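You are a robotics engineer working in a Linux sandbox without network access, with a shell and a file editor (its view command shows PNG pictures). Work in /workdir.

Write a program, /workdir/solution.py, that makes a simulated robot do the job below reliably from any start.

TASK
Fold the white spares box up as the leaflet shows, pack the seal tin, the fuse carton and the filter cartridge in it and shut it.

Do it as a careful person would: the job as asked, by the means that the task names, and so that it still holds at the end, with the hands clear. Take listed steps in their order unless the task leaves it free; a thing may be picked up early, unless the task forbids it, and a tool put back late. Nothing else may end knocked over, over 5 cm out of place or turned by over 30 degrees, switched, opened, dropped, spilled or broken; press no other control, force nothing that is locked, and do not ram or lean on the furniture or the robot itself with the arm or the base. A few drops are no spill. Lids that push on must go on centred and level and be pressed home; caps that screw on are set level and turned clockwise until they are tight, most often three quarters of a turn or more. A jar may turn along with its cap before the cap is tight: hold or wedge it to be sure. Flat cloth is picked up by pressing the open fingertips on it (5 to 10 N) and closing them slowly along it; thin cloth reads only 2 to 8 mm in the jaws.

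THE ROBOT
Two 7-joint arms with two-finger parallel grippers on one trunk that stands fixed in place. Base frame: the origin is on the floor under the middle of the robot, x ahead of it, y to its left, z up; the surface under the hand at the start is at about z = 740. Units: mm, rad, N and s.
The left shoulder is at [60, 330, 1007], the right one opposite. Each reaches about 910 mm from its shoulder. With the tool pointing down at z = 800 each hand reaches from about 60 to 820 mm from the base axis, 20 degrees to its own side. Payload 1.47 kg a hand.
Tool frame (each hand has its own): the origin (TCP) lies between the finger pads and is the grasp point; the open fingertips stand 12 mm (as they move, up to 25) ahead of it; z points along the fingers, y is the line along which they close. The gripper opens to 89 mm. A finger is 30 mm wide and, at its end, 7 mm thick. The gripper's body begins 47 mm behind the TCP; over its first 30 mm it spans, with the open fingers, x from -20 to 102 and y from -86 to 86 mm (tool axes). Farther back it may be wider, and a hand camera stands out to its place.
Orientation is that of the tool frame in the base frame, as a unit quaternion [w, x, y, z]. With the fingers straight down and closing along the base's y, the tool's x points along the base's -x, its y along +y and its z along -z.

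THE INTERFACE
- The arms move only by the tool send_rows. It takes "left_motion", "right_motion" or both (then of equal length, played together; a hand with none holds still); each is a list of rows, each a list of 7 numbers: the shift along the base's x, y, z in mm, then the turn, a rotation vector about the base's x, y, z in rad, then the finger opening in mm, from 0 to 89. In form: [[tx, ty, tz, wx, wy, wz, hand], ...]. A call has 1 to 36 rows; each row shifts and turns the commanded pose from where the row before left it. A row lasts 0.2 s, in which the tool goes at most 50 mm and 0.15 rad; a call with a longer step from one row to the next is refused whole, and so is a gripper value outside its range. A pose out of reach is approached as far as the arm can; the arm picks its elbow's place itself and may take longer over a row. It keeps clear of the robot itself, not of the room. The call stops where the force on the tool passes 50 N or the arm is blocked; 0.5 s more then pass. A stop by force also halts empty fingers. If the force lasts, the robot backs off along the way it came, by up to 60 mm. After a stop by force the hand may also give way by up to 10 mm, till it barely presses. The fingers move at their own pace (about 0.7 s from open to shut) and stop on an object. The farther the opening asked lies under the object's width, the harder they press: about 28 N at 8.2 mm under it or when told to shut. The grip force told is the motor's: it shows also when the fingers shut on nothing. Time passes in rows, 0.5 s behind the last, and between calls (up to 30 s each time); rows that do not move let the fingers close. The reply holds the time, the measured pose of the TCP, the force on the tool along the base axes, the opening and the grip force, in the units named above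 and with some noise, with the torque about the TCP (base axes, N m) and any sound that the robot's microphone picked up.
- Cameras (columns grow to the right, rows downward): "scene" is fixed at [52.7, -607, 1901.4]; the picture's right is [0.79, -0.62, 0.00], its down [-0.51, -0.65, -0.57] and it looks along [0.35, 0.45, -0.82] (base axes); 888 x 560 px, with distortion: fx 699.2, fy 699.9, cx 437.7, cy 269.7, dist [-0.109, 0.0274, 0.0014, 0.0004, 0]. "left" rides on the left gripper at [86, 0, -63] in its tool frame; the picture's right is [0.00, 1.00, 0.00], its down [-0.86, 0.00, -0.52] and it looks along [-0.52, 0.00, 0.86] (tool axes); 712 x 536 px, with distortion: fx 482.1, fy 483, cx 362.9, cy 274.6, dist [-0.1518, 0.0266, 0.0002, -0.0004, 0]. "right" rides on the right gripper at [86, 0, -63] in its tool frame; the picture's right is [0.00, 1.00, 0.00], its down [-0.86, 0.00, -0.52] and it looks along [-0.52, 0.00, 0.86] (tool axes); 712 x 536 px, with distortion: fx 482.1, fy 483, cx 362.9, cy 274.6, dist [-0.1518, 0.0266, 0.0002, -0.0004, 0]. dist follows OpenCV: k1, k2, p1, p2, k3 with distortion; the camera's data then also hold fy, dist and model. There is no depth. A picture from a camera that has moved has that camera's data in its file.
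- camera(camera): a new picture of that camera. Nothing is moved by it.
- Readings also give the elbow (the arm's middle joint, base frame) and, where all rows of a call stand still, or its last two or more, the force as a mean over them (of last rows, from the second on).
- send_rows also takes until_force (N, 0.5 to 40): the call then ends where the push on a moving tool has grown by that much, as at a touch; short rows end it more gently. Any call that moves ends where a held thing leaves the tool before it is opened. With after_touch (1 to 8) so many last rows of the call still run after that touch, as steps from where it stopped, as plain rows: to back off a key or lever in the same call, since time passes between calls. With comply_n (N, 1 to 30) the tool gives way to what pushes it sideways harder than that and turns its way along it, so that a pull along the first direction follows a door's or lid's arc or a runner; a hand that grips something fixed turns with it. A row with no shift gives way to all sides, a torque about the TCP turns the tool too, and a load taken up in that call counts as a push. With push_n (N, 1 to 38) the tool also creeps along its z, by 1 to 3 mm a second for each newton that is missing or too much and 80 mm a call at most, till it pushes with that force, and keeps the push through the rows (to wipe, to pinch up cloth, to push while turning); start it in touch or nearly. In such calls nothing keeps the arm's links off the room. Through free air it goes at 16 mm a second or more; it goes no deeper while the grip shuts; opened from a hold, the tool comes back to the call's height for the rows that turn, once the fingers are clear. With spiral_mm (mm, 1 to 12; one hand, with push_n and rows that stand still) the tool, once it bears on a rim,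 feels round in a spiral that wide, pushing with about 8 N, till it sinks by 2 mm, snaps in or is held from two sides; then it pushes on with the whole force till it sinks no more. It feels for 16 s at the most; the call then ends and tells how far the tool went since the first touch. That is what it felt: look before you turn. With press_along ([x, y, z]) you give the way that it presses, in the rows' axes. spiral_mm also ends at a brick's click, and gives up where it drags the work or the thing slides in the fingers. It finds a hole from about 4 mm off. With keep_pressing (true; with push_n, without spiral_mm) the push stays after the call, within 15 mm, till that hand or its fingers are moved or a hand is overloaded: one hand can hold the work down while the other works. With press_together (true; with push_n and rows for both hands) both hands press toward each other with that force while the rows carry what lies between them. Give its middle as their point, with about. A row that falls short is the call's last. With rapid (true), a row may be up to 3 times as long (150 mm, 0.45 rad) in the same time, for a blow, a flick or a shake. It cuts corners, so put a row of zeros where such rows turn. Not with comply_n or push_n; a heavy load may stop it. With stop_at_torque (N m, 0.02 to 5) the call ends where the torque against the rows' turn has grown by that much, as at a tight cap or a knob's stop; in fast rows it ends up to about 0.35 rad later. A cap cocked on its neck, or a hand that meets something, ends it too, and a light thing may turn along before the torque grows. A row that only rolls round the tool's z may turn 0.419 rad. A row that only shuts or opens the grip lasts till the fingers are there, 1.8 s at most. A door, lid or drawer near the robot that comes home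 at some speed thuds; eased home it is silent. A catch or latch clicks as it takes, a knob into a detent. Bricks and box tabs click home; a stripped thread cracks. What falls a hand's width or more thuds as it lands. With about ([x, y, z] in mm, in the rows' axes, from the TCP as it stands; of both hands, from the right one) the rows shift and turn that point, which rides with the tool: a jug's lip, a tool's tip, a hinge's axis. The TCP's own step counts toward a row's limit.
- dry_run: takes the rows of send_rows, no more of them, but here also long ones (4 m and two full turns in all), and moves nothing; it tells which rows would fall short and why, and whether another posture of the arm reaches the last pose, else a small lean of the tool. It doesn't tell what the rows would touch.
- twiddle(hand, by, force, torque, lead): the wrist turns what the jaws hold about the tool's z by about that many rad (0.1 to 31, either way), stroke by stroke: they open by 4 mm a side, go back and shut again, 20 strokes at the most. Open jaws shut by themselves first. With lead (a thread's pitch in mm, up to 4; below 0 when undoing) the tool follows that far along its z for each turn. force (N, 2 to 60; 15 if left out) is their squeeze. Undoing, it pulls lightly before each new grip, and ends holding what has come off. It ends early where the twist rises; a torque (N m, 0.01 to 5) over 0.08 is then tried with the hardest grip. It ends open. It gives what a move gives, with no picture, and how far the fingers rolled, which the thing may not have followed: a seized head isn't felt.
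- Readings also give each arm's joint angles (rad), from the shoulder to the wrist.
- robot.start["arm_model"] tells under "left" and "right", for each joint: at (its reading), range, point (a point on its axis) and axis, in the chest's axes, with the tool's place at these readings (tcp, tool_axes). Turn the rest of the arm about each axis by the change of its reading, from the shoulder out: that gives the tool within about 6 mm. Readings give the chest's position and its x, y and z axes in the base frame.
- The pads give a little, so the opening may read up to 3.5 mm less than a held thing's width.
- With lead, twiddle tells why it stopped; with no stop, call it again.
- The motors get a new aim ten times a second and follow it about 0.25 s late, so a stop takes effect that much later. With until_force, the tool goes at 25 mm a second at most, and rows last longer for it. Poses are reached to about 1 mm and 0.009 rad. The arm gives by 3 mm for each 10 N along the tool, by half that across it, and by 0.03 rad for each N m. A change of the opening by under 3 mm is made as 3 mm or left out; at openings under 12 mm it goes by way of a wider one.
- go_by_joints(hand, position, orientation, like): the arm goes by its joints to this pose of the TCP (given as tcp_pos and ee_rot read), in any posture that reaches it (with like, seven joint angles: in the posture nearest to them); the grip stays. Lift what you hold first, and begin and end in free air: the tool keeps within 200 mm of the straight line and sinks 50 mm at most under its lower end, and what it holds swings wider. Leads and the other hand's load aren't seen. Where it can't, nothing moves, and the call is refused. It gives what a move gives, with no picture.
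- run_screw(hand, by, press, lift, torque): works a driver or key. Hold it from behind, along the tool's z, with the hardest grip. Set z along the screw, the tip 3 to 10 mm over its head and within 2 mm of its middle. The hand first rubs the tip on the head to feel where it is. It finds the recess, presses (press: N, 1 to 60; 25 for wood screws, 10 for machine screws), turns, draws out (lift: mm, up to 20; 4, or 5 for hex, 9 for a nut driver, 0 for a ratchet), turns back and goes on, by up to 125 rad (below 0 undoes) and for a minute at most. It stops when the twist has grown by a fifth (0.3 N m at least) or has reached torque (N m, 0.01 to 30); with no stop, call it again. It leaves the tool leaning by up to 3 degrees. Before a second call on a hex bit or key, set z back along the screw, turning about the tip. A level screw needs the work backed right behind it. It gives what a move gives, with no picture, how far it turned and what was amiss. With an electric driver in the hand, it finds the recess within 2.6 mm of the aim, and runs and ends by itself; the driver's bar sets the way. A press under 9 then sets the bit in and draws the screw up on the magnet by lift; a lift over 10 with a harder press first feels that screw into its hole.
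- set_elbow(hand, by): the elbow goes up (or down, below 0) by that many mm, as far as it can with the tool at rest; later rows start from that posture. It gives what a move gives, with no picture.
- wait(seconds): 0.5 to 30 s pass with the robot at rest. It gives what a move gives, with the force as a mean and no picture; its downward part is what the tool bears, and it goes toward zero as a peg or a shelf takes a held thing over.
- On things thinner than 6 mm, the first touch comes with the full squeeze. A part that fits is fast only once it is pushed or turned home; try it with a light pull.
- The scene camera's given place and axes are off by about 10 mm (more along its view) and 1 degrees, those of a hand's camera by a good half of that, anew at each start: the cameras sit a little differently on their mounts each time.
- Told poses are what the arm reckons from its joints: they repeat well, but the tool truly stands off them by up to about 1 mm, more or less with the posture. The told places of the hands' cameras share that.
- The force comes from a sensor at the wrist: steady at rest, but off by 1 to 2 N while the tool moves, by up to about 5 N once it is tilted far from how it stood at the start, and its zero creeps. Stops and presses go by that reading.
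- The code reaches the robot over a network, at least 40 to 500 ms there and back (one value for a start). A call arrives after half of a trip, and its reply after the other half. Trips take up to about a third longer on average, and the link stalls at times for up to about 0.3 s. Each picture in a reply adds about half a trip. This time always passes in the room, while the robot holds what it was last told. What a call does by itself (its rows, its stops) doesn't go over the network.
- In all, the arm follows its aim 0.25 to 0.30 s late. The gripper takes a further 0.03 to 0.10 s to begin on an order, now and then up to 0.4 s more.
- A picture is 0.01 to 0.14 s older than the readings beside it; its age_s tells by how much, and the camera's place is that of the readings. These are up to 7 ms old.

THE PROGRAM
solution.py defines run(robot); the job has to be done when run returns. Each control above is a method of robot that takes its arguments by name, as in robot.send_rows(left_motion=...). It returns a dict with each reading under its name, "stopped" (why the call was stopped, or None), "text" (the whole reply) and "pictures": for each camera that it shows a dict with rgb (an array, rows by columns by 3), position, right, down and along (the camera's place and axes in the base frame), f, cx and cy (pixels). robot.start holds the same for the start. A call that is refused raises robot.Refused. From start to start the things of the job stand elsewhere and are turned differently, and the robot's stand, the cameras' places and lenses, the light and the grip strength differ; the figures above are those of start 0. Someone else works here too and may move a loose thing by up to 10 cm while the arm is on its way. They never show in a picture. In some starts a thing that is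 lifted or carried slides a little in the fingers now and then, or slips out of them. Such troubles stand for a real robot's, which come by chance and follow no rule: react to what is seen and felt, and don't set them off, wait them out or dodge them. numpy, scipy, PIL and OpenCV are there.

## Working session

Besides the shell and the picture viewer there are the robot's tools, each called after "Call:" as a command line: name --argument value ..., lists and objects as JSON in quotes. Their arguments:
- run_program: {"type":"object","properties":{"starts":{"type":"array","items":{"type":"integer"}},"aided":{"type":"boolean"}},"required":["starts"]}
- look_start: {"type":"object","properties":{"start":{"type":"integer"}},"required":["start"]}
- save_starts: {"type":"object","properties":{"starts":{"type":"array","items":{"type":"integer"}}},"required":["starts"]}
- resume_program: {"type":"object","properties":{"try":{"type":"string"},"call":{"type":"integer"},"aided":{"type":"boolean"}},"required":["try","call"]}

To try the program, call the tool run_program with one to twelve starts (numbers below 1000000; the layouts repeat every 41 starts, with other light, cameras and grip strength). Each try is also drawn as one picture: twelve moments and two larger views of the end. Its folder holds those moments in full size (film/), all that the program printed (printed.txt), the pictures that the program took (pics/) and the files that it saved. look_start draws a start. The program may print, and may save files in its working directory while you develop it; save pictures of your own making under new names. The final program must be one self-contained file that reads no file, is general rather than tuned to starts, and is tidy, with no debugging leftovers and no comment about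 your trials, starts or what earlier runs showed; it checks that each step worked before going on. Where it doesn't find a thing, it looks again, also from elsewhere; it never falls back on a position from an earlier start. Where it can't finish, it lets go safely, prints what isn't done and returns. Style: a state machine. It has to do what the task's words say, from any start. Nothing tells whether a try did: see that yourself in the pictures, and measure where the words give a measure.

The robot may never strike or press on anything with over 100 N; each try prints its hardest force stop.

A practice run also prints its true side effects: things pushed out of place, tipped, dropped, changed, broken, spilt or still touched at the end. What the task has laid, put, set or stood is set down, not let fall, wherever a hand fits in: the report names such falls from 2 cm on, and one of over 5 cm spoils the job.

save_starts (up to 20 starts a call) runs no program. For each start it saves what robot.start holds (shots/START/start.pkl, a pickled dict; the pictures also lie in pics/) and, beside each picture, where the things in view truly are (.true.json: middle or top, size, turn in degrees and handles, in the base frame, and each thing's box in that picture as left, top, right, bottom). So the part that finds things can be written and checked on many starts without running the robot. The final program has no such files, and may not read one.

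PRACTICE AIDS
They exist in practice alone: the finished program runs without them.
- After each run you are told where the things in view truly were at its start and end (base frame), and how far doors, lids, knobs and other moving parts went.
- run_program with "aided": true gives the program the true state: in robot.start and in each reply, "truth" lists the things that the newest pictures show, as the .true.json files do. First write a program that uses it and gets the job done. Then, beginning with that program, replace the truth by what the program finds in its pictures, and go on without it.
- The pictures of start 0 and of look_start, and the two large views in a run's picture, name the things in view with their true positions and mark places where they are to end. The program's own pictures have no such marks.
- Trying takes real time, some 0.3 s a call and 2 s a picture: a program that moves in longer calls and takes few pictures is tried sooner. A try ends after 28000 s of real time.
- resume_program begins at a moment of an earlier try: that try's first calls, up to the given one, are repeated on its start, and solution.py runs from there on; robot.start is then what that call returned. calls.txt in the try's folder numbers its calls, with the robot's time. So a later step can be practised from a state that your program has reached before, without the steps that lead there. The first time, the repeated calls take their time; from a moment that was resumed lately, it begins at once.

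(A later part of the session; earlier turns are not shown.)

View /tmp/m123b.png

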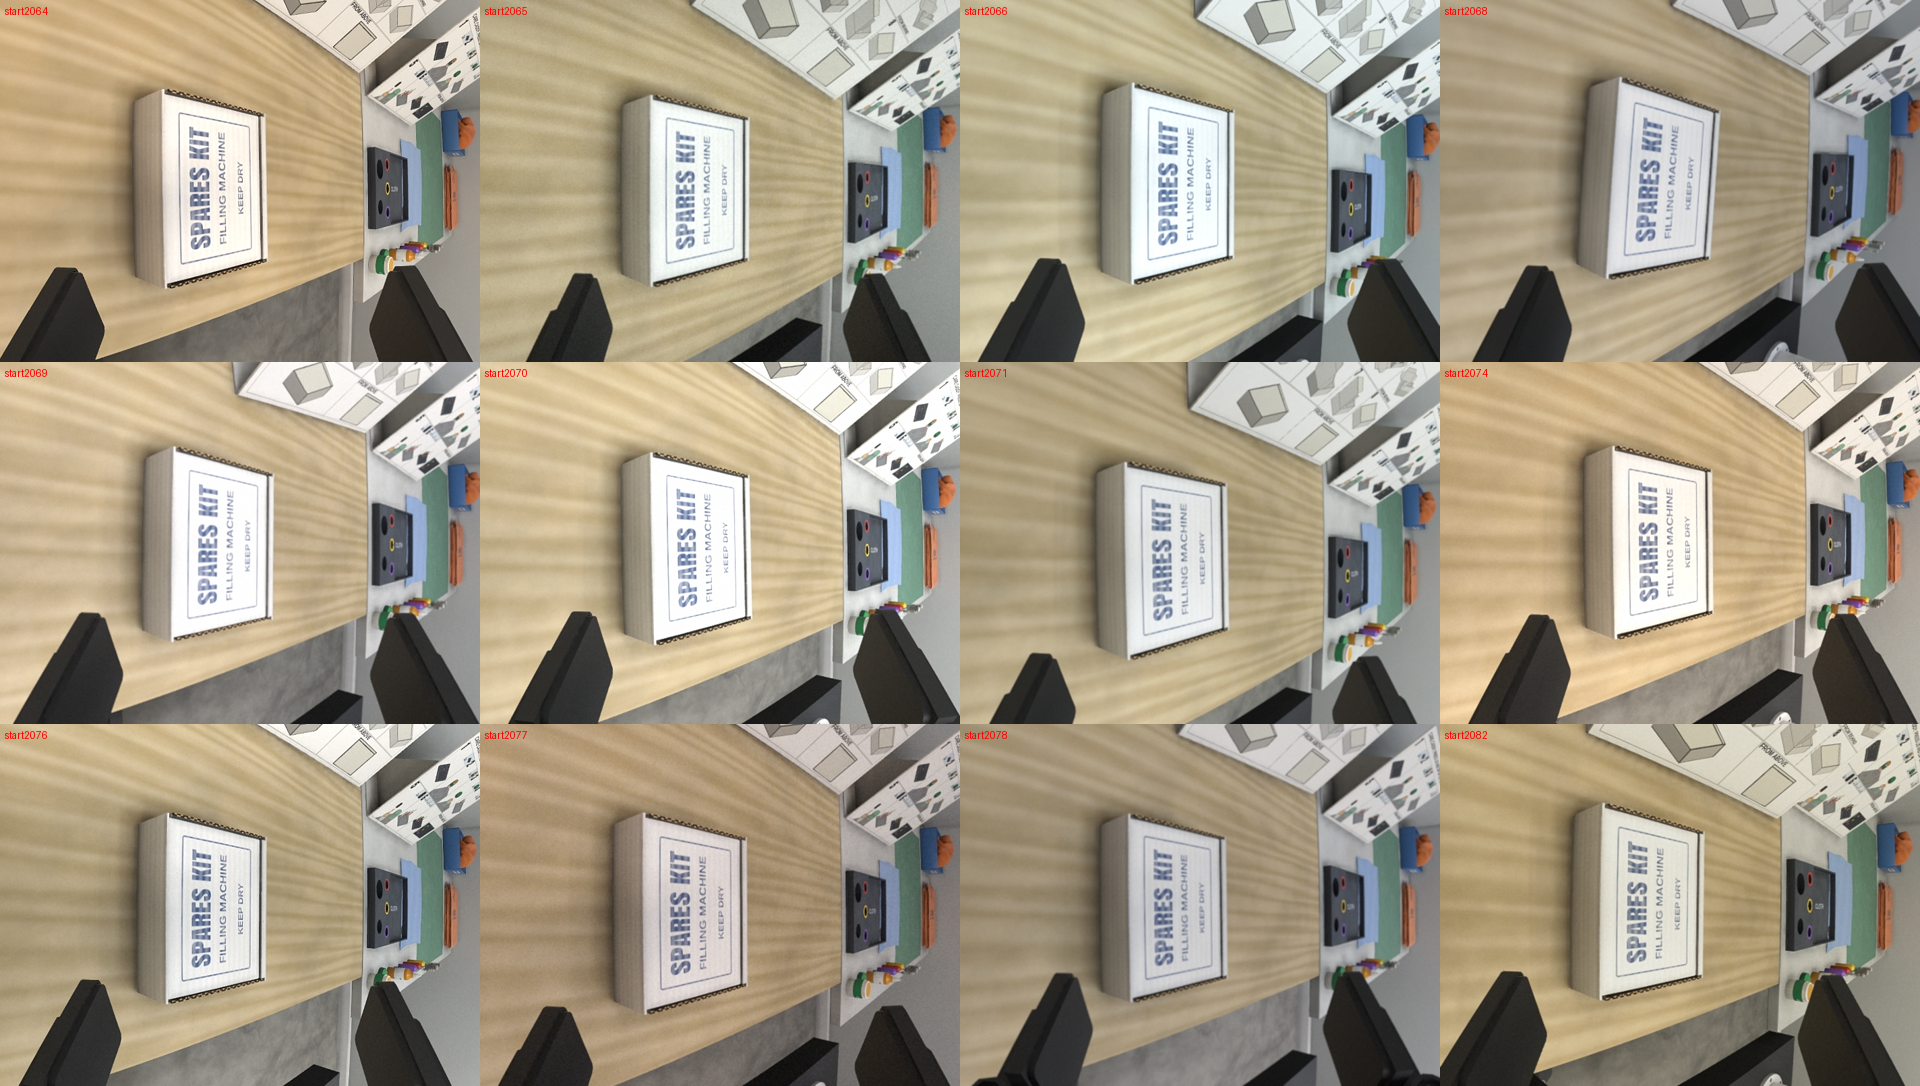

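```bash
cd /workdir; wc -l src/*.py; cat src/d_fold.py
```

```text
  329 src/a_base.py
  256 src/b_see.py
  142 src/c_room.py
  231 src/d_fold.py
   50 src/dbg.py
  191 src/e_lid.py
  551 src/f_job.py
 1750 total


# ---------------------------------------------------------------- folding the tray
# The blank lies with its lid away from the robot. One hand holds it down, the other one folds.

MID = CARD / 2                          # height of the creases over the table
HAND_AT = {1: 'left', -1: 'right'}


class Flap(namedtuple('Flap', 'name hinge out length camera top lean push', defaults=[28, 10])):
    """A panel to fold: a point under its crease, the way out to its edge, and how the hand goes about it.

    That is: the side of the hand's camera, the angle to fold to, the greatest lean, and the push that lifts the edge.
    """

    def pad(self, out, z, lean, g, finger=1):
        """The tip of the outer (or, with -1, the inner) pad at this place beside the crease."""
        R = axes(leaning(self.out, lean), self.camera)
        return tip_at(self.hinge + self.out * out + Z * z, R, g, self.out * finger)

    def above(self, g=45):
        return self.pad(self.length + 10, 60, 5, g)


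def over_hold(point, toward, lean, camera, g):
    return tip_at(point + Z * 25, axes(leaning(toward, lean), camera), g)


def hold(arms, hand, force):
    """Comes down from a pose of over_hold and keeps the card pressed."""
    arms.shift(hand, -Z * 13, step=12)
    arms.press(hand, force)


def bear_on(arms, hand, way, push, free):
    """Moves on along `way` until the finger pushes with about that force, and only lightly on the table."""
    for _ in range(4):
        felt = arms.force(hand) - free
        missing = push + felt @ way
        if abs(missing) < 1.2 and felt[2] < 8:
            return
        arms.shift(hand, way * np.clip(missing / STIFFNESS, -4, 5) + Z * beyond(felt[2], 6) / 5, step=2)


def roll_up(arms, hand, flap):
    """Takes the pad, and by friction the edge that it bears on, up round the flap's crease."""
    start = tip_of(arms.aim[hand], flap.out) - flap.hinge
    radius, floor, g = start @ flap.out, start[2], arms.aim[hand].g
    arms.go(hand, *(flap.pad(radius * cos(t), floor + radius * sin(t), 5 + t / 4, g) for t in range(5, 51, 5)), step=6)


def lift_flap(arms, hand, flap):
    """Lays a pad against the edge of a flap that lies flat, and rolls it up; harder, if the edge slips off."""
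    for push in flap.push + vec(0, 3, 5):
        arms.go(hand, flap.pad(flap.length + 10, 25, 5, 45), flap.pad(flap.length + 10, 4, 5, 45), step=12)
        free = arms.force(hand)
        arms.lower(hand, 7, tip_of(arms.pose(hand), flap.out)[2] - TABLE - 2, force=2, step=0.8)
        arms.floor[hand] = tip_of(arms.aim[hand], flap.out)[2] - TABLE
        down = moved(arms.aim[hand], -Z * 1.2 - flap.out)
        arms.go(hand, down, moved(down, -flap.out * (8 + push / STIFFNESS)), step=2.5)
        bear_on(arms, hand, -flap.out, push, free)
        if (arms.force(hand) - free) @ flap.out < push / 2:
            raise Trouble('the finger found no edge to bear on')
        roll_up(arms, hand, flap)
        if (arms.force(hand) - free) @ flap.out > 3:
            return
    raise Trouble('the %s slips off the finger' % flap.name)


def fold_over(arms, hand, flap, g):
    """Lets a lifted flap sink back, gets under its edge and pushes it round."""
    r = flap.length

    def pushing(t):
        lean = min(np.interp(t, [40, 90, 150], [10, 18, 28]), flap.lean)
        under = np.interp(t, [20, 80, 110, 150], [11, 14, 13, 6])
        if t > 90 - lean:
            out, z = (r - under) * cos(t), (r - under) * sin(t)
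        else:
            out, z = r * cos(t) - under * sin(lean), r * sin(t) - under * cos(lean)
        return flap.pad(out + MID * sin(t), max(3.5, MID + z - MID * cos(t)), lean, np.interp(t, [90, 130], [g, 14]))

    arms.go(hand, flap.pad(r * cos(50) + 10, r * sin(50) + 6, 15, g), flap.pad(r + 8, 30, 10, g),
            flap.pad(r + 6, 3.5, 10, g), step=14)
    arms.go(hand, *map(pushing, range(10, min(flap.top, 140) + 1, 10)), step=8)
    if flap.top > 140:
        arms.go(hand, pushing(flap.top), step=2)


def let_rise(arms, hand, flap):
    """Lets go of a flap that was folded so far over that it springs back to about upright."""
    back = [(-22, -14, 25, 20), (2, -5, 20, 45), (22, 8, 20, 45)]
    arms.go(hand, *(flap.pad(out, flap.length + z, min(lean, flap.lean), g) for out, z, lean, g in back), step=12)


def side_wall(box, side):
    return Flap(HAND_AT[side] + ' side', box.at(0, side * 81.5), box.L * side, 49.5, box.A, 156)


def over_base(box, side):
    """Where the other hand holds while this side is worked on."""
    return over_hold(box.at(0, -side * 12), -box.L * side, 25, -box.L * side, 50)


def at_ear(box, side, end, along, inward, back=0):
    """The inner pad's tip beside an ear's crease, with the outer finger just outside the side wall."""
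    out = box.L * side
    g = max(12, (inward + np.interp(along, [-22, 0], [7, 11])) / cos(22))
    point = box.at(end * (63 + along), side * (81.5 - inward), max(8, 3.5 + g * sin(22)))
    R = axes(leaning(out, 22), box.A)
    return tip_at(point - R[:, 2] * back, R, g, -out)


def over_ear(box, side, end):
    return at_ear(box, side, end, 56, -36, 65)


def fold_ear(arms, box, side, end):
    """Sweeps an ear round with the inner finger, while the outer one backs the side wall.

    A back ear is folded farther: one that stands out over the back wall jams it.
    """
    sweep = [(56, -10), (54, 6), (47, 20), (37, 30), (22, 37), (0, 37), (-22, 31), (-38, 23)] + [(-38, 14)] * (end > 0)
    for path, step in (([(56, -36, 2)], 15), (sweep, 9), ([(-52, 26), (-78, 26), (-78, 26, 55)], 14)):
        arms.go(HAND_AT[side], *(at_ear(box, side, end, *p) for p in path), step=step)


def straighten(arms, box, side):
    """Pushes a side wall upright again, which its ears have levered outward."""
    path = [(30, 60), (24, 35), (0, 35), (20, 38), (24, 70)]
    arms.go(HAND_AT[side], *(side_wall(box, side).pad(*p, 20, 30) for p in path), step=15)


def inner_wall(box):
    return Flap('inner wall', box.at(-118, 0), -box.A, 52.5, box.L, 110, push=8)


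def behind_front(box):
    """Where the left hand holds while the front wall is raised."""
    return over_hold(box.at(32, 0), box.A, 30, box.L, 0)


def raise_front_wall(arms, box, free):
    """Goes on from the creased inner wall: bears on its fold, and takes the front wall up by it."""
    wall = Flap('front wall', box.at(-66.5, 0), -box.A, 58, box.L, 90)
    arms.go('right', wall.pad(63, 34, 8, 65), wall.pad(63, 5, 5, 65), step=9)
    arms.go('right', wall.pad(63, arms.floor['right'] - 0.9, 5, 65), step=2)
    arms.shift('right', box.A * 9, step=2.5)
    bear_on(arms, 'right', box.A, 9, free)
    roll_up(arms, 'right', wall)
    fold_over(arms, 'right', wall, 65)
    arms.go('right', wall.pad(45, 45, 20, 65), wall.pad(60, 100, 20, 65), step=15)


def on_back_ears(box, z, g):
    return tip_at(box.at(68, 0, z), axes(leaning(box.A, 15), box.A), g)


def hold_sides(arms, box):
    """Pushes both back ears down, which stands the sides upright and levels the front ears.

    The hand keeps its height, not its force: on the ears' slanting edges the fingertips curl in.
    """
    arms.go('left', on_back_ears(box, 60, 89), step=12)
    free = arms.force('left')
    arms.go('left', *(on_back_ears(box, z, g) for z, g in ((55, 86), (49.5, 72), (39, 72))), step=1.5)
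    if (arms.force('left') - free)[2] < 2:
        raise Trouble('the fingers missed the back ears')


def rolling(box, out, z, lean, g, aside=0):
    """The right hand's inner pad at the front wall. Leaning `aside`, it leaves room for the left hand.

    Before a box that lies far to the left, that lean also keeps the wrist off the left shoulder.
    """
    aside += np.interp(out, [0, 50], [0, beyond(box.at(-150, 0)[1], 120) / 9])
    R = turn(box.A, aside) @ axes(leaning(-box.A, lean), box.L)
    return tip_at(box.at(-66.5 - out, -25, z + 15 * sin(aside)), R, g, box.A)


def before_front(box):
    return rolling(box, 85, 112, 15, 60)


def roll_inner_wall(arms, box):
    """Rolls the inner wall over the ears with one finger, while the other one backs the front wall."""
    def round_crease(t, r):
        out, z = -8 - r * cos(t) - MID * sin(t), 53 - r * sin(t) + MID * cos(t)
        lean = np.interp(t, [0, 30, 65], [30, 22, 0])
        return rolling(box, out, z, lean, (2.5 - out) / cos(lean))

    arms.go('right', rolling(box, 85, 58, 15, 60), rolling(box, 66, 64, 25, 60), step=15)
    arms.go('right', *(rolling(box, *p, 28, 62) for p in [(48, 74), (24, 78), (0, 78), (-25, 75), (-44, 68)]), step=7)
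    arms.go('right', *(round_crease(t, 36 + t / 20) for t in range(-10, 61, 10)), step=5)
    squeeze = [(-31, 19, 34, 0), (-33, 13, 36, 10), (-35, 6, 38, 22),
               (-27, 6, 30, 22), (-20, 6, 22, 22), (-4, 6, 0, 22)]
    arms.go('right', *(rolling(box, out, z, 0, g, aside) for out, z, g, aside in squeeze), step=3, rest=2)
    if arms.width('right') > 27:
        arms.shift('right', 0 * Z, 89, rest=3)
        raise Trouble('the inner wall did not come down')


def on_wall_top(box, z, aside=0):
    return tip_at(box.at(-62, 52 + aside, z + 15 * sin(40)), axes(leaning(box.L, 40), box.L), 0)


def press_tabs(arms, box):
    """The left hand presses the front wall's top, while the right one lets the tabs find their slots."""
    arms.go('left', on_back_ears(box, 90, 89), step=12)
    arms.go('left', moved(on_wall_top(box, 105, 50), box.A * 70), on_wall_top(box, 80, 15), on_wall_top(box, 60))
    for force in (27, 36, 38):
        arms.press('left', force)
        for g in (0, 17):
            arms.shift('right', 0 * Z, g, rest=3)
        if 'click' in arms.heard:
            break
    arms.go('right', rolling(box, -19, 10, 0, 32, 22), rolling(box, -19, 70, 0, 32, 22), step=15)
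    arms.release('left')


def fold_poses(box):
    """The poses in folding that take the longest and the shortest reach."""
    for side in (1, -1):
        yield HAND_AT[side], over_ear(box, side, 1)
        yield HAND_AT[side], at_ear(box, side, 1, 47, 20)
        yield HAND_AT[side], at_ear(box, side, -1, 56, -36)
        yield HAND_AT[-side], over_base(box, side)
    yield 'left', behind_front(box)
    yield 'left', on_back_ears(box, 80, 89)
    yield 'right', rolling(box, -35, 6, 0, 38)
    yield 'right', over_spare(box.at(34, 0), box.deg, 56, 70)
```

View /workdir/runs/123_start2068/film.png

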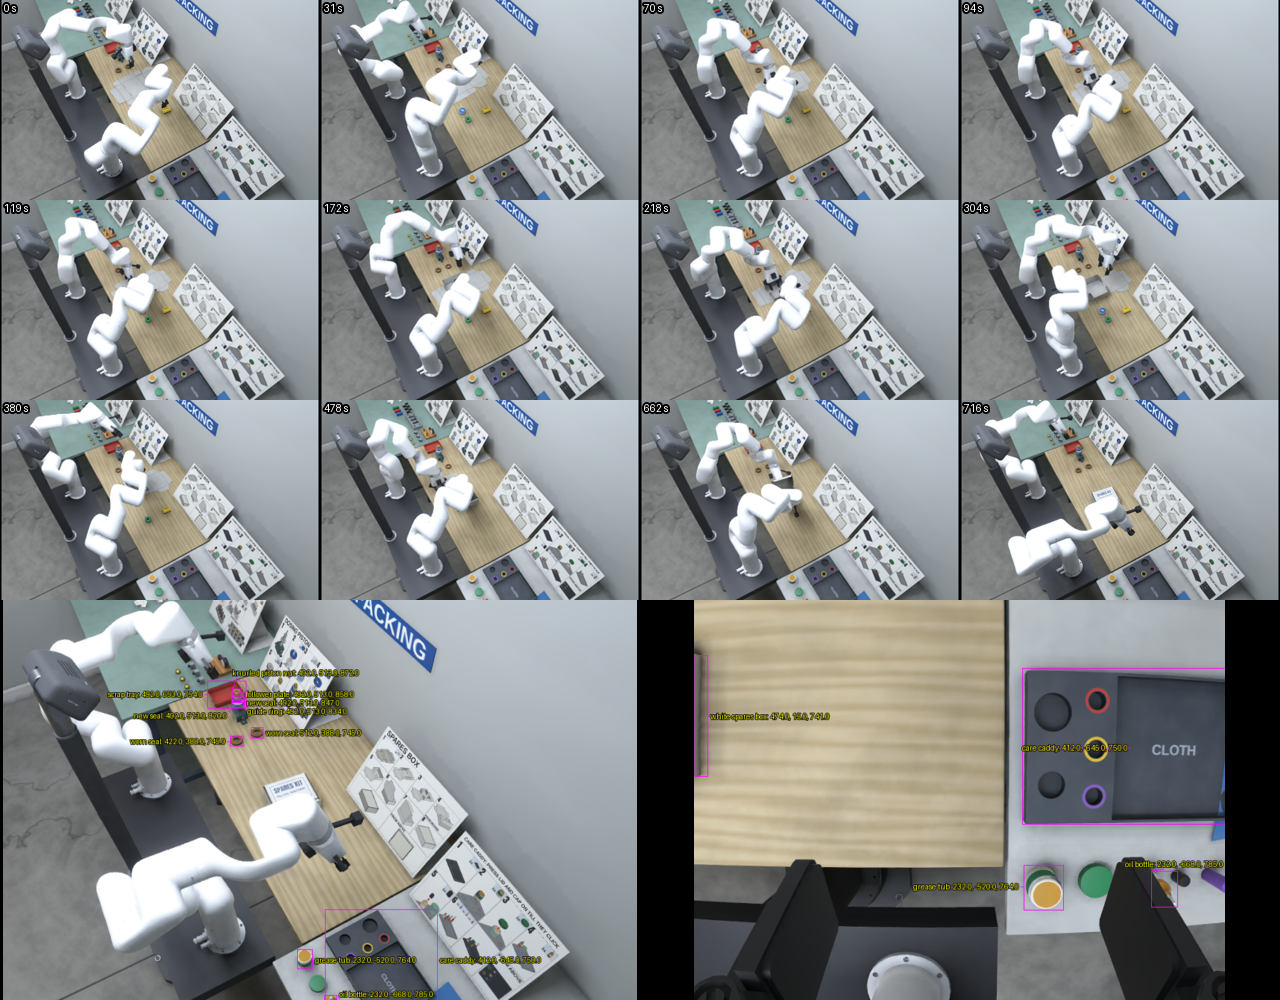

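```bash
cd /workdir; cat src/f_job.py
```

```text
# ---------------------------------------------------------------- the job

OTHER = {'left': 'right', 'right': 'left'}
PARKED = {hand: looking_down(430, 420 * OUTWARD[hand], 460, 0, 10) for hand in HANDS}
OVERVIEW = {'left': looking_down(540, 250, 500), 'right': looking_down(540, -170, 500)}
SURVEY = {'left': [looking_down(500, 280, 420, 80, 22), looking_down(520, 90, 420, -80)],
          'right': [looking_down(470, -120, 400, -80, 26), looking_down(500, 70, 420, 80)]}
SEARCH = [('right', -40, 80), ('right', -440, -80), ('right', -260, 80), ('left', 420, 80), ('left', 140, -80)]
HAND_HIGH = np.vstack([patch(-50, 50, -86, 86, pitch=50), patch(50, 115, -20, 20, pitch=40)])
WALLS = np.vstack([patch(-57, -57, -78, 78, pitch=4), patch(62, 62, -78, 78, pitch=4),
                   patch(-57, 62, -78, -78, pitch=4), patch(-57, 62, 78, 78, pitch=4)])
Carried = namedtuple('Carried', 'hand name point heading hang')     # where from, and how far it hangs below the tips


class Job:
    """A state machine: each state is a method that names the next state."""

    # For each state: how often it may be entered, and where to go on after trouble in it.
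    STATES = {
        'survey': (3, 'survey'),
        'inspect_tray': (40, 'inspect_tray'),
        'plan': (40, 'inspect_tray'),
        'make_room': (8, 'inspect_tray'),
        'drag': (14, 'inspect_tray'),
        'pull': (4, 'inspect_tray'),
        'raise_sides': (4, 'inspect_tray'),
        'fold_ears': (3, 'inspect_tray'),
        'raise_front': (4, 'inspect_tray'),
        'roll_front': (4, 'inspect_tray'),
        'level_front': (4, 'inspect_tray'),
        'pack': (18, 'inspect_tray'),
        'lay_flat': (5, 'inspect_tray'),
        'inspect_lid': (12, 'inspect_lid'),
        'turn_tray': (4, 'inspect_lid'),
        'crease': (4, 'inspect_lid'),
        'raise_lid': (3, 'inspect_lid'),
        'close_lid': (3, 'inspect_shut'),
        'catch_lid': (2, 'inspect_shut'),
        'tuck_lid': (5, 'inspect_shut'),
        'inspect_shut': (8, 'inspect_shut'),
    }

    def __init__(self, robot):
        self.robot, self.arms = robot, Arms(robot)
        self.lenses = {hand: Lens() for hand in HANDS}
        self.box = self.room = self.way = self.needed = self.blocking = self.carried = self.flush = None
        self.flat, self.fold, self.todo = True, 'raise_sides', [-1, 1]
        self.folded = {}                # for flaps that have been lifted: whether their folding went through
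        self.spares, self.askew, self.visits = {}, {}, Counter()
        self.fallen = {}                # for spares that have slipped: the tries left at taking them out of the tray
        self.undone = ['folding the box', 'packing the spares', 'shutting the lid']

    def run(self, state='survey'):
        troubles = Counter()
        while state != 'done':
            self.visits[state] += 1
            limit, after_trouble = self.STATES[state]
            if self.visits[state] > limit or troubles[state] > 4:
                print('Giving up at %s.' % state)
                break
            try:
                state = getattr(self, state)()
            except (Trouble, self.robot.Refused) as trouble:
                print('Trouble in %s: %s' % (state, trouble))
                troubles[state] += 1
                if state in (self.fold, 'crease'):
                    self.room.awkward.append(self.box)
                self.back_off()
                state = after_trouble
        self.back_off()
        print('Not done: %s.' % ', '.join(self.undone) if self.undone else 'The box is folded, packed and shut.')

    def finished(self, step):
        self.undone = [other for other in self.undone if other != step]

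    def back_off(self):
        """Sets down what is carried, lets go of all else and takes the hands clear; one that holds down goes last."""
        arms = self.arms

        def let_go(hand):
            if hand in arms.strain:
                arms.release(hand)
            elif arms.width(hand) > arms.aim[hand].g + 2:
                arms.shift(hand, 0 * Z, min(89, arms.width(hand) + 20), rest=2)
            arms.shift(hand, Z * beyond(TABLE + 75, tip_of(arms.aim[hand])[2]), step=15)

        steps = [self.put_back, *(partial(let_go, hand) for hand in sorted(HANDS, key=arms.strain.__contains__)),
                 lambda: arms.travel(PARKED, over=200), *(partial(arms.settle, h, PARKED[h]) for h in HANDS)]
        for step in steps:
            for hand in HANDS:
                arms.sync(hand)
            with suppress(Trouble, self.robot.Refused):
                step()

    # ---- looking

    def view(self, hand):
        return View(self.robot.camera(camera=hand)['pictures'][hand], self.lenses[hand])

    def look(self, goals, over=130):
        """Takes both hands to these poses, with the arms well set, and gives their views."""
        self.arms.travel(goals, over)
        for hand in HANDS:
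            self.arms.settle(hand, goals[hand])
        return [self.view(hand) for hand in HANDS]

    def watching(self, hand, aside, eye=35, target=35):
        """A look at the box from this hand's side, or from as near to there as the arm reaches with ease."""
        wish = np.maximum(self.box.at(eye, 0, 450) + Y * aside * OUTWARD[hand], (380, -np.inf, 0))
        easy = vec(400, 200 * OUTWARD[hand], wish[2])
        poses = [looking(point, self.box.at(target, 0)) for point in np.linspace(wish, easy, 21)]
        return min(poses, key=lambda pose: beyond(stretch(hand, pose), 590))

    def locate(self, sure, maybe, aside, eye, target):
        """Finds the box by a part that is sure to show; gives both hands' views and which other parts show too."""
        for goals, half in (({h: self.watching(h, aside, eye, target) for h in HANDS}, 140), (OVERVIEW, 280)):
            views = self.look(goals)
            box = fit_box(views, [sure], self.box, (14, 7, 3))
            if showing(views, sure, box) < 0.7:
                box = match_box(views, [sure], self.box.o, half, self.box.deg + np.arange(-48, 49, 3))
                box = fit_box(views, [sure], box, (14, 7, 3))
            if showing(views, sure, box) < 0.7:
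                continue
            parts = [part for part in maybe if showing(views, part, box) > 0.6]
            unfolded = ['front'] * ('inner wall' not in self.folded)
            expected, self.box = self.box, fit_box(views, sorted({sure, *parts, *unfolded}), box, (4, 3))
            if goals is OVERVIEW or np.linalg.norm(self.box.o - expected.o) > 40:
                raise Trouble('the box is not where it was left')
            return views, parts
        raise Trouble('the box is not to be seen')

    def confirm(self, parts, hands=HANDS):
        if any(shifted(self.view(hand), parts, self.box) for hand in hands):
            raise Trouble('the box has moved')

    def spot(self, name, views, middle=vec(520, 0, 0), half=560, floor=0):
        """Notes where a spare shows best in these views; tells whether it does. A fallen one may lie any way up."""
        spare, fallen = SPARES[name], name in self.fallen
        limit = 1.3 if spare.round else 2.2
        looks = [spare, UPTURNED[name]] if fallen and name in UPTURNED else [spare]
        found = [(misfit, place) for view, look in product(views, looks)
                 for misfit, place in view.spares(look, middle, half, floor)
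                 if misfit < limit + 3.5 * fallen and self.room.on_table(place)]
        if found:
            misfit, self.spares[name] = min(found, key=lambda item: item[0])
            self.askew[name] = misfit > limit
        return bool(found)

    def search(self, names):
        """Looks from one place after another until all these spares are found."""
        for hand, y, heading in SEARCH:
            if not names:
                return
            self.arms.travel({hand: looking_down(self.room.edge + 190, y, 410, heading, 27),
                              OTHER[hand]: PARKED[OTHER[hand]]}, over=250)
            views = [self.view(hand)]
            names = [name for name in SPARES if not self.spot(name, views) and name in names]
        if names:
            raise Trouble('not to be seen: ' + ', '.join(names))

    def revisit(self, name, hand, floor=0):
        """Checks a spare's place, and searches if it is gone. Under glare only a little of its colour shows."""
        place, views = self.spares[name], []
        for camera in (hand, OTHER[hand]):
            views.append(self.view(camera))
            if self.spot(name, views[-1:], place.o, 130, floor):
                return True
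        if coloured(views, SPARES[name], place.world(SPARES[name].body) + Z * 20) > 0.08:
            return True
        self.search([name])
        return False

    # ---- handling the spares

    def points_of(self, names):
        return np.vstack([self.spares[name].world(SPARES[name].body) for name in names])

    def grip_for(self, name):
        """The best hand and heading to take a spare with, and the room that the fingers have then."""
        spare, place = SPARES[name], self.spares[name]
        others = self.points_of([other for other in SPARES if other != name])
        if 'folding the box' not in self.undone:
            others = np.vstack([others, self.box.world(WALLS)])
        choices = []
        for hand in HANDS:
            for heading in range(-90, 91, 10) if spare.round else wrap(place.deg + vec(90, -90)):
                room = finger_room(name, place, heading, others)
                cost = beyond(10, room) ** 2 + (heading / 45) ** 2 + beyond(abs(heading), 130)
                cost += 10 * self.room.crowding(place.o[None], Place(*place.o[:2], heading).world(HAND_HIGH))
                reach = stretch(hand, over_spare(place.o, heading, spare.width, 75))
                cost += beyond(reach, 620) ** 2 + 50 * ((place.o[1] - self.box.o[1] - 80) * OUTWARD[hand] < 0)
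                choices.append((cost, hand, heading, room))
        return min(choices)[1:]

    def first_to_take(self, name):
        """This spare, or else the neighbour that leaves the fingers no room at it."""
        if self.grip_for(name)[2] > 2:
            return name
        others = [other for other in SPARES if other != name and not self.packed(other)]
        return min(others, key=lambda other: gap(self.points_of([name]), self.points_of([other])), default=name)

    def take(self, name):
        """Looks at a spare from close by and grips it. Tells whether it was still there."""
        arms, width, place = self.arms, SPARES[name].width, self.spares[name]
        hand, heading, _ = self.grip_for(name)
        arms.travel({hand: over_spare(place.o, heading, width, 75, width + 24),
                     OTHER[hand]: self.watching(OTHER[hand], 280)}, over=100)
        if not self.revisit(name, hand) or np.linalg.norm(self.spares[name].o - place.o) > 12:
            return False
        heading += 0 if SPARES[name].round else wrap(2 * (self.spares[name].deg - place.deg)) / 2
        point = self.spares[name].o
        top, highest, slack = (57, 30, 9) if name in self.fallen else (27, 12, 4.5)
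        arms.go(hand, *(over_spare(point, heading, width, z, width + 12) for z in (70, top)), step=20)
        hang = top - arms.lower(hand, top - 7, top - 10, force=3, step=4)
        if hang > highest:
            raise Trouble('the fingers came down on something')
        arms.shift(hand, 0 * Z, width - 9, rest=3)
        if not -4.5 < arms.width(hand) - width < slack:
            raise Trouble('the %s is not between the fingers' % name)
        self.carried = Carried(hand, name, point, heading, max(7, hang))
        return True

    def carry(self, *stations):
        """Takes the spare through these (point, heading, height of its underside)."""
        hand, name, _, _, hang = self.carried
        width = SPARES[name].width
        why, _ = self.arms.send({hand: [over_spare(point, heading, width, z + hang) for point, heading, z in stations]},
                                step=24, swing=0.12)
        if why:
            self.arms.shift(hand, 0 * Z, rest=1)
        if self.arms.width(hand) < width - 6:
            self.carried, self.fallen[name] = None, 4
            self.spares[name] = Place(*self.arms.pose(hand).p[:2], self.spares[name].deg)
            raise Trouble('the %s slipped out of the fingers' % name)
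        if why:
            raise Trouble('the arm ' + why)

    def set_down(self, point, heading):
        """Lowers the spare until it stands, and lets go."""
        arms, (hand, name, _, _, hang) = self.arms, self.carried
        width = SPARES[name].width
        self.carry((point, heading, 40))
        if arms.lower(hand, 38 + hang, 33, force=2.5, step=2.5) < 23:
            raise Trouble('the %s came down on something' % name)
        arms.shift(hand, 0 * Z, width + 7, rest=2)
        self.carried, self.spares[name] = None, Place(*point[:2], heading + 90)
        self.fallen.pop(name, None)
        arms.go(hand, *(over_spare(point, heading, width, z, g) for z, g in ((60, width + 7), (90, 89))), step=20)

    def put_back(self):
        if self.carried:
            hand, _, point, heading, _ = self.carried
            self.carry((vec(*self.arms.aim[hand].p[:2], TABLE), heading, 64), (point, heading, 64))
            self.set_down(point, heading)

    def packed(self, name):
        a, l, _ = self.box.local(self.points_of([name])).T
        return a.min() > -52 and a.max() < 60 and abs(l).max() < 72

    def spot_in_tray(self, name):
        """The spare's own place in the tray, or the nearest one that is still free, and the hand's heading there."""
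        spare = SPARES[name]
        others = [other for other in SPARES if other != name]
        others = np.vstack([WALLS, self.box.local(self.points_of(others))])
        spots = np.vstack([[*spare.spot, 0], patch(-30, 38, -48, 48, pitch=4)])
        fingers = patch(-15, 15, -spare.width / 2 - 14, spare.width / 2 + 14, pitch=5)
        choices = []
        for deg in (0, -30, 30, -60, 60, 90):
            room = gap(spots[:, None] + np.vstack([spare.body @ turn(Z, 90).T, fingers]) @ turn(Z, deg).T, others)
            cost = np.linalg.norm(spots - spots[0], axis=1) + 30 * beyond(4, room) + abs(deg) / 3
            choices.append((cost.min(), deg, np.argmin(cost)))
        _, deg, best = min(choices)
        return self.box.world(spots[best]), wrap(2 * (self.box.deg + deg)) / 2

    # ---- folding

    def above(self, flap):
        return flap.above(89 if flap.name in self.folded else 45)

    def fold_flap(self, hand, flap):
        """Folds a flap over, and gives the force without load. One that has been up before is straddled, not lifted."""
        g, free = self.above(flap).g, self.arms.force(hand)
        if flap.name not in self.folded:
            lift_flap(self.arms, hand, flap)
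        self.folded[flap.name] = False
        fold_over(self.arms, hand, flap, g)
        self.folded[flap.name] = True
        return free

    def to_fold(self, name, views, under, least=0.8):
        """Whether a flap's folding was broken off, or it still hides the table at these points."""
        return not self.folded.get(name, True) or bare(views, self.box.world(under)) < least

    def lead(self, hand, on_wall, way, thickness, g):
        """Grips a wall of that thickness, from the opening g, and leads the box through these places."""
        arms = self.arms
        arms.travel({hand: on_wall(self.box, 70, g), OTHER[hand]: self.watching(OTHER[hand], 280)}, over=100)
        self.confirm(('lid',), [OTHER[hand]])
        pinch(arms, hand, on_wall(self.box, 31, g), thickness)
        arms.go(hand, *(on_wall(place, 31, 0) for place in way[:0:-3][::-1]), step=12, swing=0.07)
        unpinch(arms, hand, Z * 40)
        self.box = way[-1]

    # ---- the states

    def survey(self):
        """Finds the blank, the spares and the free table, and learns how the cameras sit."""
        arms = self.arms
        arms.follow({hand: [Pose(vec(400, 260 * OUTWARD[hand], 1130), arms.aim[hand].R, 89)] for hand in HANDS})
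        for hand in HANDS:
            arms.settle(hand, OVERVIEW[hand])
        views = [self.view(hand) for hand in HANDS]
        for hand in HANDS:
            for pose in SURVEY[hand]:
                arms.travel({hand: pose, OTHER[hand]: PARKED[OTHER[hand]]}, over=300)
                views.append(self.view(hand))
        box = match_box(views, FLAT, vec(540, 60, TABLE), 300, range(-180, 180, 4))
        self.box = fit_box(views, FLAT, box, (14, 7, 5, 4, 3), list(self.lenses.values()))
        if np.mean([showing(views, part, self.box) for part in FLAT]) < 0.6:
            raise Trouble('the blank is not to be seen')
        self.room = Room(views, self.box)
        self.search([name for name in SPARES if not self.spot(name, views)])
        self.room.measure(self.spares)
        return 'plan'

    def inspect_tray(self):
        """Looks how far the tray has come, which checks the last step and tells the next one."""
        views, parts = self.locate('lid', ('front', 'sides', 'rim'), 125, -70, 35)
        box, across, unfolded_ear = self.box, {-1: views[:1], 1: views[1:]}, patch(96, 106, 85, 85, 30, 2)
        for name, place in list(self.spares.items()):
            self.spot(name, views, place.o, 150)
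        if self.to_fold('inner wall', views, patch(-138, -130, -60, 60), 0.3):
            sides = [side for side in (-1, 1)
                     if self.to_fold(side_wall(box, side).name, views, patch(-40, 40, side * 104, side * 122))]
            ears = [(side, end) for side in (1, -1) for end in (-1, 1)
                    if self.to_fold((side, end), across[side], unfolded_ear * (end, side, 1), 0.6)]
            self.fold, self.todo = 'raise_sides' if sides else 'fold_ears' if ears else 'raise_front', sides or ears
            self.flat = len(sides) == 2
            return 'plan'
        rolled = 'rim' in parts and bare(views, box.world(patch(-110, -90, -60, 60))) > 0.8
        if not rolled or 'click' not in self.arms.heard:
            self.fold, self.flat = 'roll_front', False
            return 'plan'
        self.finished('folding the box')
        return 'pack'

    def plan(self):
        """Decides whether the next fold can be made where the box lies, and what is in the way."""
        slack = (12 if self.flat else 20) + 2 * beyond(self.visits['drag'], 4) ** 2 + 5 * self.visits['pull'] ** 2
        goal = self.room.place_to_fold(self.box, self.spares, slack)
        self.way = [] if goal is self.box else self.room.way(self.box, goal, BLANK, self.spares, not self.flat)
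        self.needed = np.vstack([goal.world(FOLD_LOW), *(place.world(BLANK) for place in self.way)])
        hits = in_way(self.needed[:, :2], self.spares, 8 if self.flat else 0)
        self.blocking = [name for name, hit in zip(self.spares, hits) if hit]
        if self.blocking:
            return 'make_room'
        return self.fold if not self.way else 'drag' if self.flat else 'pull'

    def make_room(self):
        name = self.first_to_take(self.blocking[0])
        if self.take(name):
            hand, _, point, heading, _ = self.carried
            aside = self.room.spot_aside(hand, name, self.spares, self.needed)
            self.carry((point, heading, 40), (aside, heading, 40))
            self.set_down(aside, heading)
        return 'inspect_tray'

    def drag(self):
        """Slides the flat blank along its way, as far as the wrists can turn with it."""
        way = list(takewhile(lambda place: abs(place.deg - self.way[0].deg) < 62, self.way))
        way = way[:1] + way[:0:-3][::-1]
        middle = Place(*np.mean([numbers(way[0]), numbers(way[-1])], axis=0))
        self.arms.travel(on_blank(middle, way[0], 25), over=130)
        self.confirm(FLAT)
        slide(self.arms, way, partial(on_blank, middle))
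        self.box = Place(*way[-1].o[:2], wrap(way[-1].deg))
        return 'inspect_tray'

    def pull(self):
        """Brings a box that has strayed in folding back by a side that is up."""
        side = 1 if self.folded.get('left side') else -1
        self.lead(HAND_AT[side], partial(on_side_wall, side), self.way, CARD, 50)
        return 'inspect_tray'

    def raise_sides(self):
        for side in self.todo:
            hand, holder, flap = HAND_AT[side], HAND_AT[-side], side_wall(self.box, side)
            self.arms.travel({hand: self.above(flap), holder: over_base(self.box, side)})
            self.confirm(('front', 'lid'))
            hold(self.arms, holder, 26)
            self.fold_flap(hand, flap)
            let_rise(self.arms, hand, flap)
        return 'inspect_tray'

    def fold_ears(self):
        arms, box = self.arms, self.box
        for side, ears in groupby(self.todo, key=lambda ear: ear[0]):
            hand, holder, ends = HAND_AT[side], HAND_AT[-side], [end for _, end in ears]
            arms.travel({hand: over_ear(box, side, ends[0]), holder: over_base(box, side)})
            self.confirm(('front', 'lid'))
            hold(arms, holder, 26)
            for end in ends:
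                arms.travel({hand: over_ear(box, side, end)}, over=75)
                self.folded[side, end] = False
                fold_ear(arms, box, side, end)
                self.folded[side, end] = True
            straighten(arms, box, side)
        return 'inspect_tray'

    def raise_front(self):
        arms, box = self.arms, self.box
        arms.reach_round({'right': self.above(inner_wall(box)), 'left': behind_front(box)})
        self.confirm(('lid',))
        hold(arms, 'left', 28)
        free = self.fold_flap('right', inner_wall(box))
        raise_front_wall(arms, box, free)
        return 'inspect_tray'

    def roll_front(self):
        arms, box = self.arms, self.box
        arms.reach_round({'right': before_front(box), 'left': on_back_ears(box, 80, 89)})
        self.confirm(('lid',), ['left'])
        hold_sides(arms, box)
        roll_inner_wall(arms, box)
        press_tabs(arms, box)
        return 'level_front' if 'click' in arms.heard else 'inspect_tray'

    def level_front(self):
        """The tabs click before they are fully home: two fingertips across the wall's top press it level."""
        above = over_hold(self.box.at(-65, 0, RIM), self.box.A, 0, self.box.A, 50)
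        self.arms.travel({'right': above, 'left': self.watching('left', 280)})
        hold(self.arms, 'right', 36)
        return 'inspect_tray'

    def pack(self):
        """Puts the next spare in its place. One that fell into the tray stays there only if it cannot be taken."""
        loose = [name for name, tries in self.fallen.items() if tries > 0 and self.grip_for(name)[2] > 2]
        loose += [name for name in SPARES if not self.packed(name)]
        if not loose:
            self.finished('packing the spares')
            return 'turn_tray'
        name = self.todo = self.first_to_take(loose[0])
        if name in self.fallen:
            self.fallen[name] -= 1
            if self.askew.get(name):
                return 'lay_flat'
        if self.take(name):
            hand, _, point, heading, _ = self.carried
            (spot, turned), way = self.spot_in_tray(name), self.box.o - point
            before = point + unit(way) * beyond(np.linalg.norm(way), 150)
            self.carry((point, heading, 40), (before, heading, 40), (before, heading, 64), (spot, turned, 64))
            self.confirm(('lid',), [OTHER[hand]])
            self.set_down(spot, turned)
            self.revisit(name, hand, CARD)
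        return 'pack'

    def lay_flat(self):
        """Takes a spare that has fallen askew to a free place, and lets go of it aslant, so that it settles flat."""
        arms, name = self.arms, self.todo
        if self.take(name):
            hand, _, point, heading, _ = self.carried
            aside = self.room.spot_aside(hand, name, self.spares, self.box.world(FOLD_LOW))
            self.carry((point, heading, 64), (aside, heading, 64), (aside, heading, 40))
            held = arms.aim[hand]
            arms.go(hand, tip_at(tip_of(held), held.R @ turn(Y, 36), held.g))
            arms.lower(hand, 65, 20, force=2.5, step=2.5)
            self.carried, self.spares[name], self.askew[name] = None, Place(*aside[:2], heading + 90), False
            arms.shift(hand, 0 * Z, SPARES[name].width + 20, rest=3)
            arms.shift(hand, Z * 70, step=15)
        return 'inspect_tray'

    def inspect_lid(self):
        """Looks how far the lid has come, which checks the last step and tells the next one."""
        views, parts = self.locate('rim', ('lid',), 150, 85, 85)
        box = self.box
        if 'lid' in self.folded:
            return 'close_lid'
        if 'lid' in parts and self.room.place_to_shut(box, 25 * self.visits['turn_tray']) is not box:
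            return 'turn_tray'
        self.todo = [side for side in (1, -1)
                     if self.to_fold(wing(box, side).name, views, patch(175, 205, side * 100, side * 112))]
        self.todo += [0] * int(self.to_fold('tuck', views, patch(272, 275, -45, 45), 0.5))
        return 'crease' if self.todo else 'raise_lid'

    def turn_tray(self):
        """Takes the tray by its front wall and swings it round, so that both hands reach its lid."""
        way = self.room.way(self.box, self.room.place_to_shut(self.box), TRAY, {}, gripped=True)
        self.lead('right', on_front_wall, way, 10, 32)
        return 'inspect_lid'

    def crease(self):
        """Folds the wings (sides 1 and -1) and the tuck (0) while the lid still lies flat."""
        arms, box = self.arms, self.box
        flaps = [wing(box, side) if side else tuck(box) for side in self.todo]
        arms.travel({'left': self.above(flaps[0]), 'right': over_lid(box)})
        hold(arms, 'right', 34)
        for side, flap in zip(self.todo, flaps):
            if flap is not flaps[0]:
                arms.travel({'left': self.above(flap)})
            free = self.fold_flap('left', flap)
            if side:
                set_wing(arms, free)
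                let_rise(arms, 'left', flap)
            else:
                arms.go('left', flap.pad(30, 45, 15, 45), flap.pad(32, 70, 15, 45), step=14)
        return 'inspect_lid'

    def raise_lid(self):
        arms, box = self.arms, self.box
        arms.travel({'right': on_far_side(box, 70, 32), 'left': on_wing(box, 0, 30, 55)}, over=100)
        pinch(arms, 'right', on_far_side(box, 31, 32), CARD)
        swing_lid(arms, box)
        self.folded['lid'] = True
        unpinch(arms, 'right', Z * 40)
        return 'inspect_lid'

    def close_lid(self):
        bring_lid_over(self.arms, self.box)
        return 'tuck_lid'

    def catch_lid(self):
        """Gets back to a lid that has stayed part of the way down."""
        astride = astride_lid(self.box, 147)
        goals = {'left': moved(astride, -astride.R[:, 2] * 50), 'right': thumb(self.box, -112, 78, 25)}
        self.arms.travel(goals, over=190)
        self.arms.go('left', astride, step=8)
        return 'tuck_lid'

    def tuck_lid(self):
        tuck_in(self.arms, self.box)
        self.flush = press_lid(self.arms, self.box)
        return 'inspect_shut'

    def inspect_shut(self):
        """A shut lid hides the spares from above, and does not hide the table before the box from behind."""
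        views, _ = self.locate('rim', (), 130, -60, 0)
        box = self.box
        inside = box.world(patch(-55, 60, -70, 70, 23, 4))
        if any(coloured(views, SPARES[name], inside) > 0.025 for name in ('fuse carton', 'filter cartridge')):
            return 'close_lid'
        self.arms.travel({'left': looking(box.at(230, 0, 280), box.at(-30, 0, RIM))}, over=200)
        if not self.flush or bare([self.view('left')], box.world(patch(-77, -75, -60, 60, 54, 5))) < 0.5:
            return 'catch_lid'
        self.finished('shutting the lid')
        return 'done'


def run(robot):
    Job(robot).run()
```

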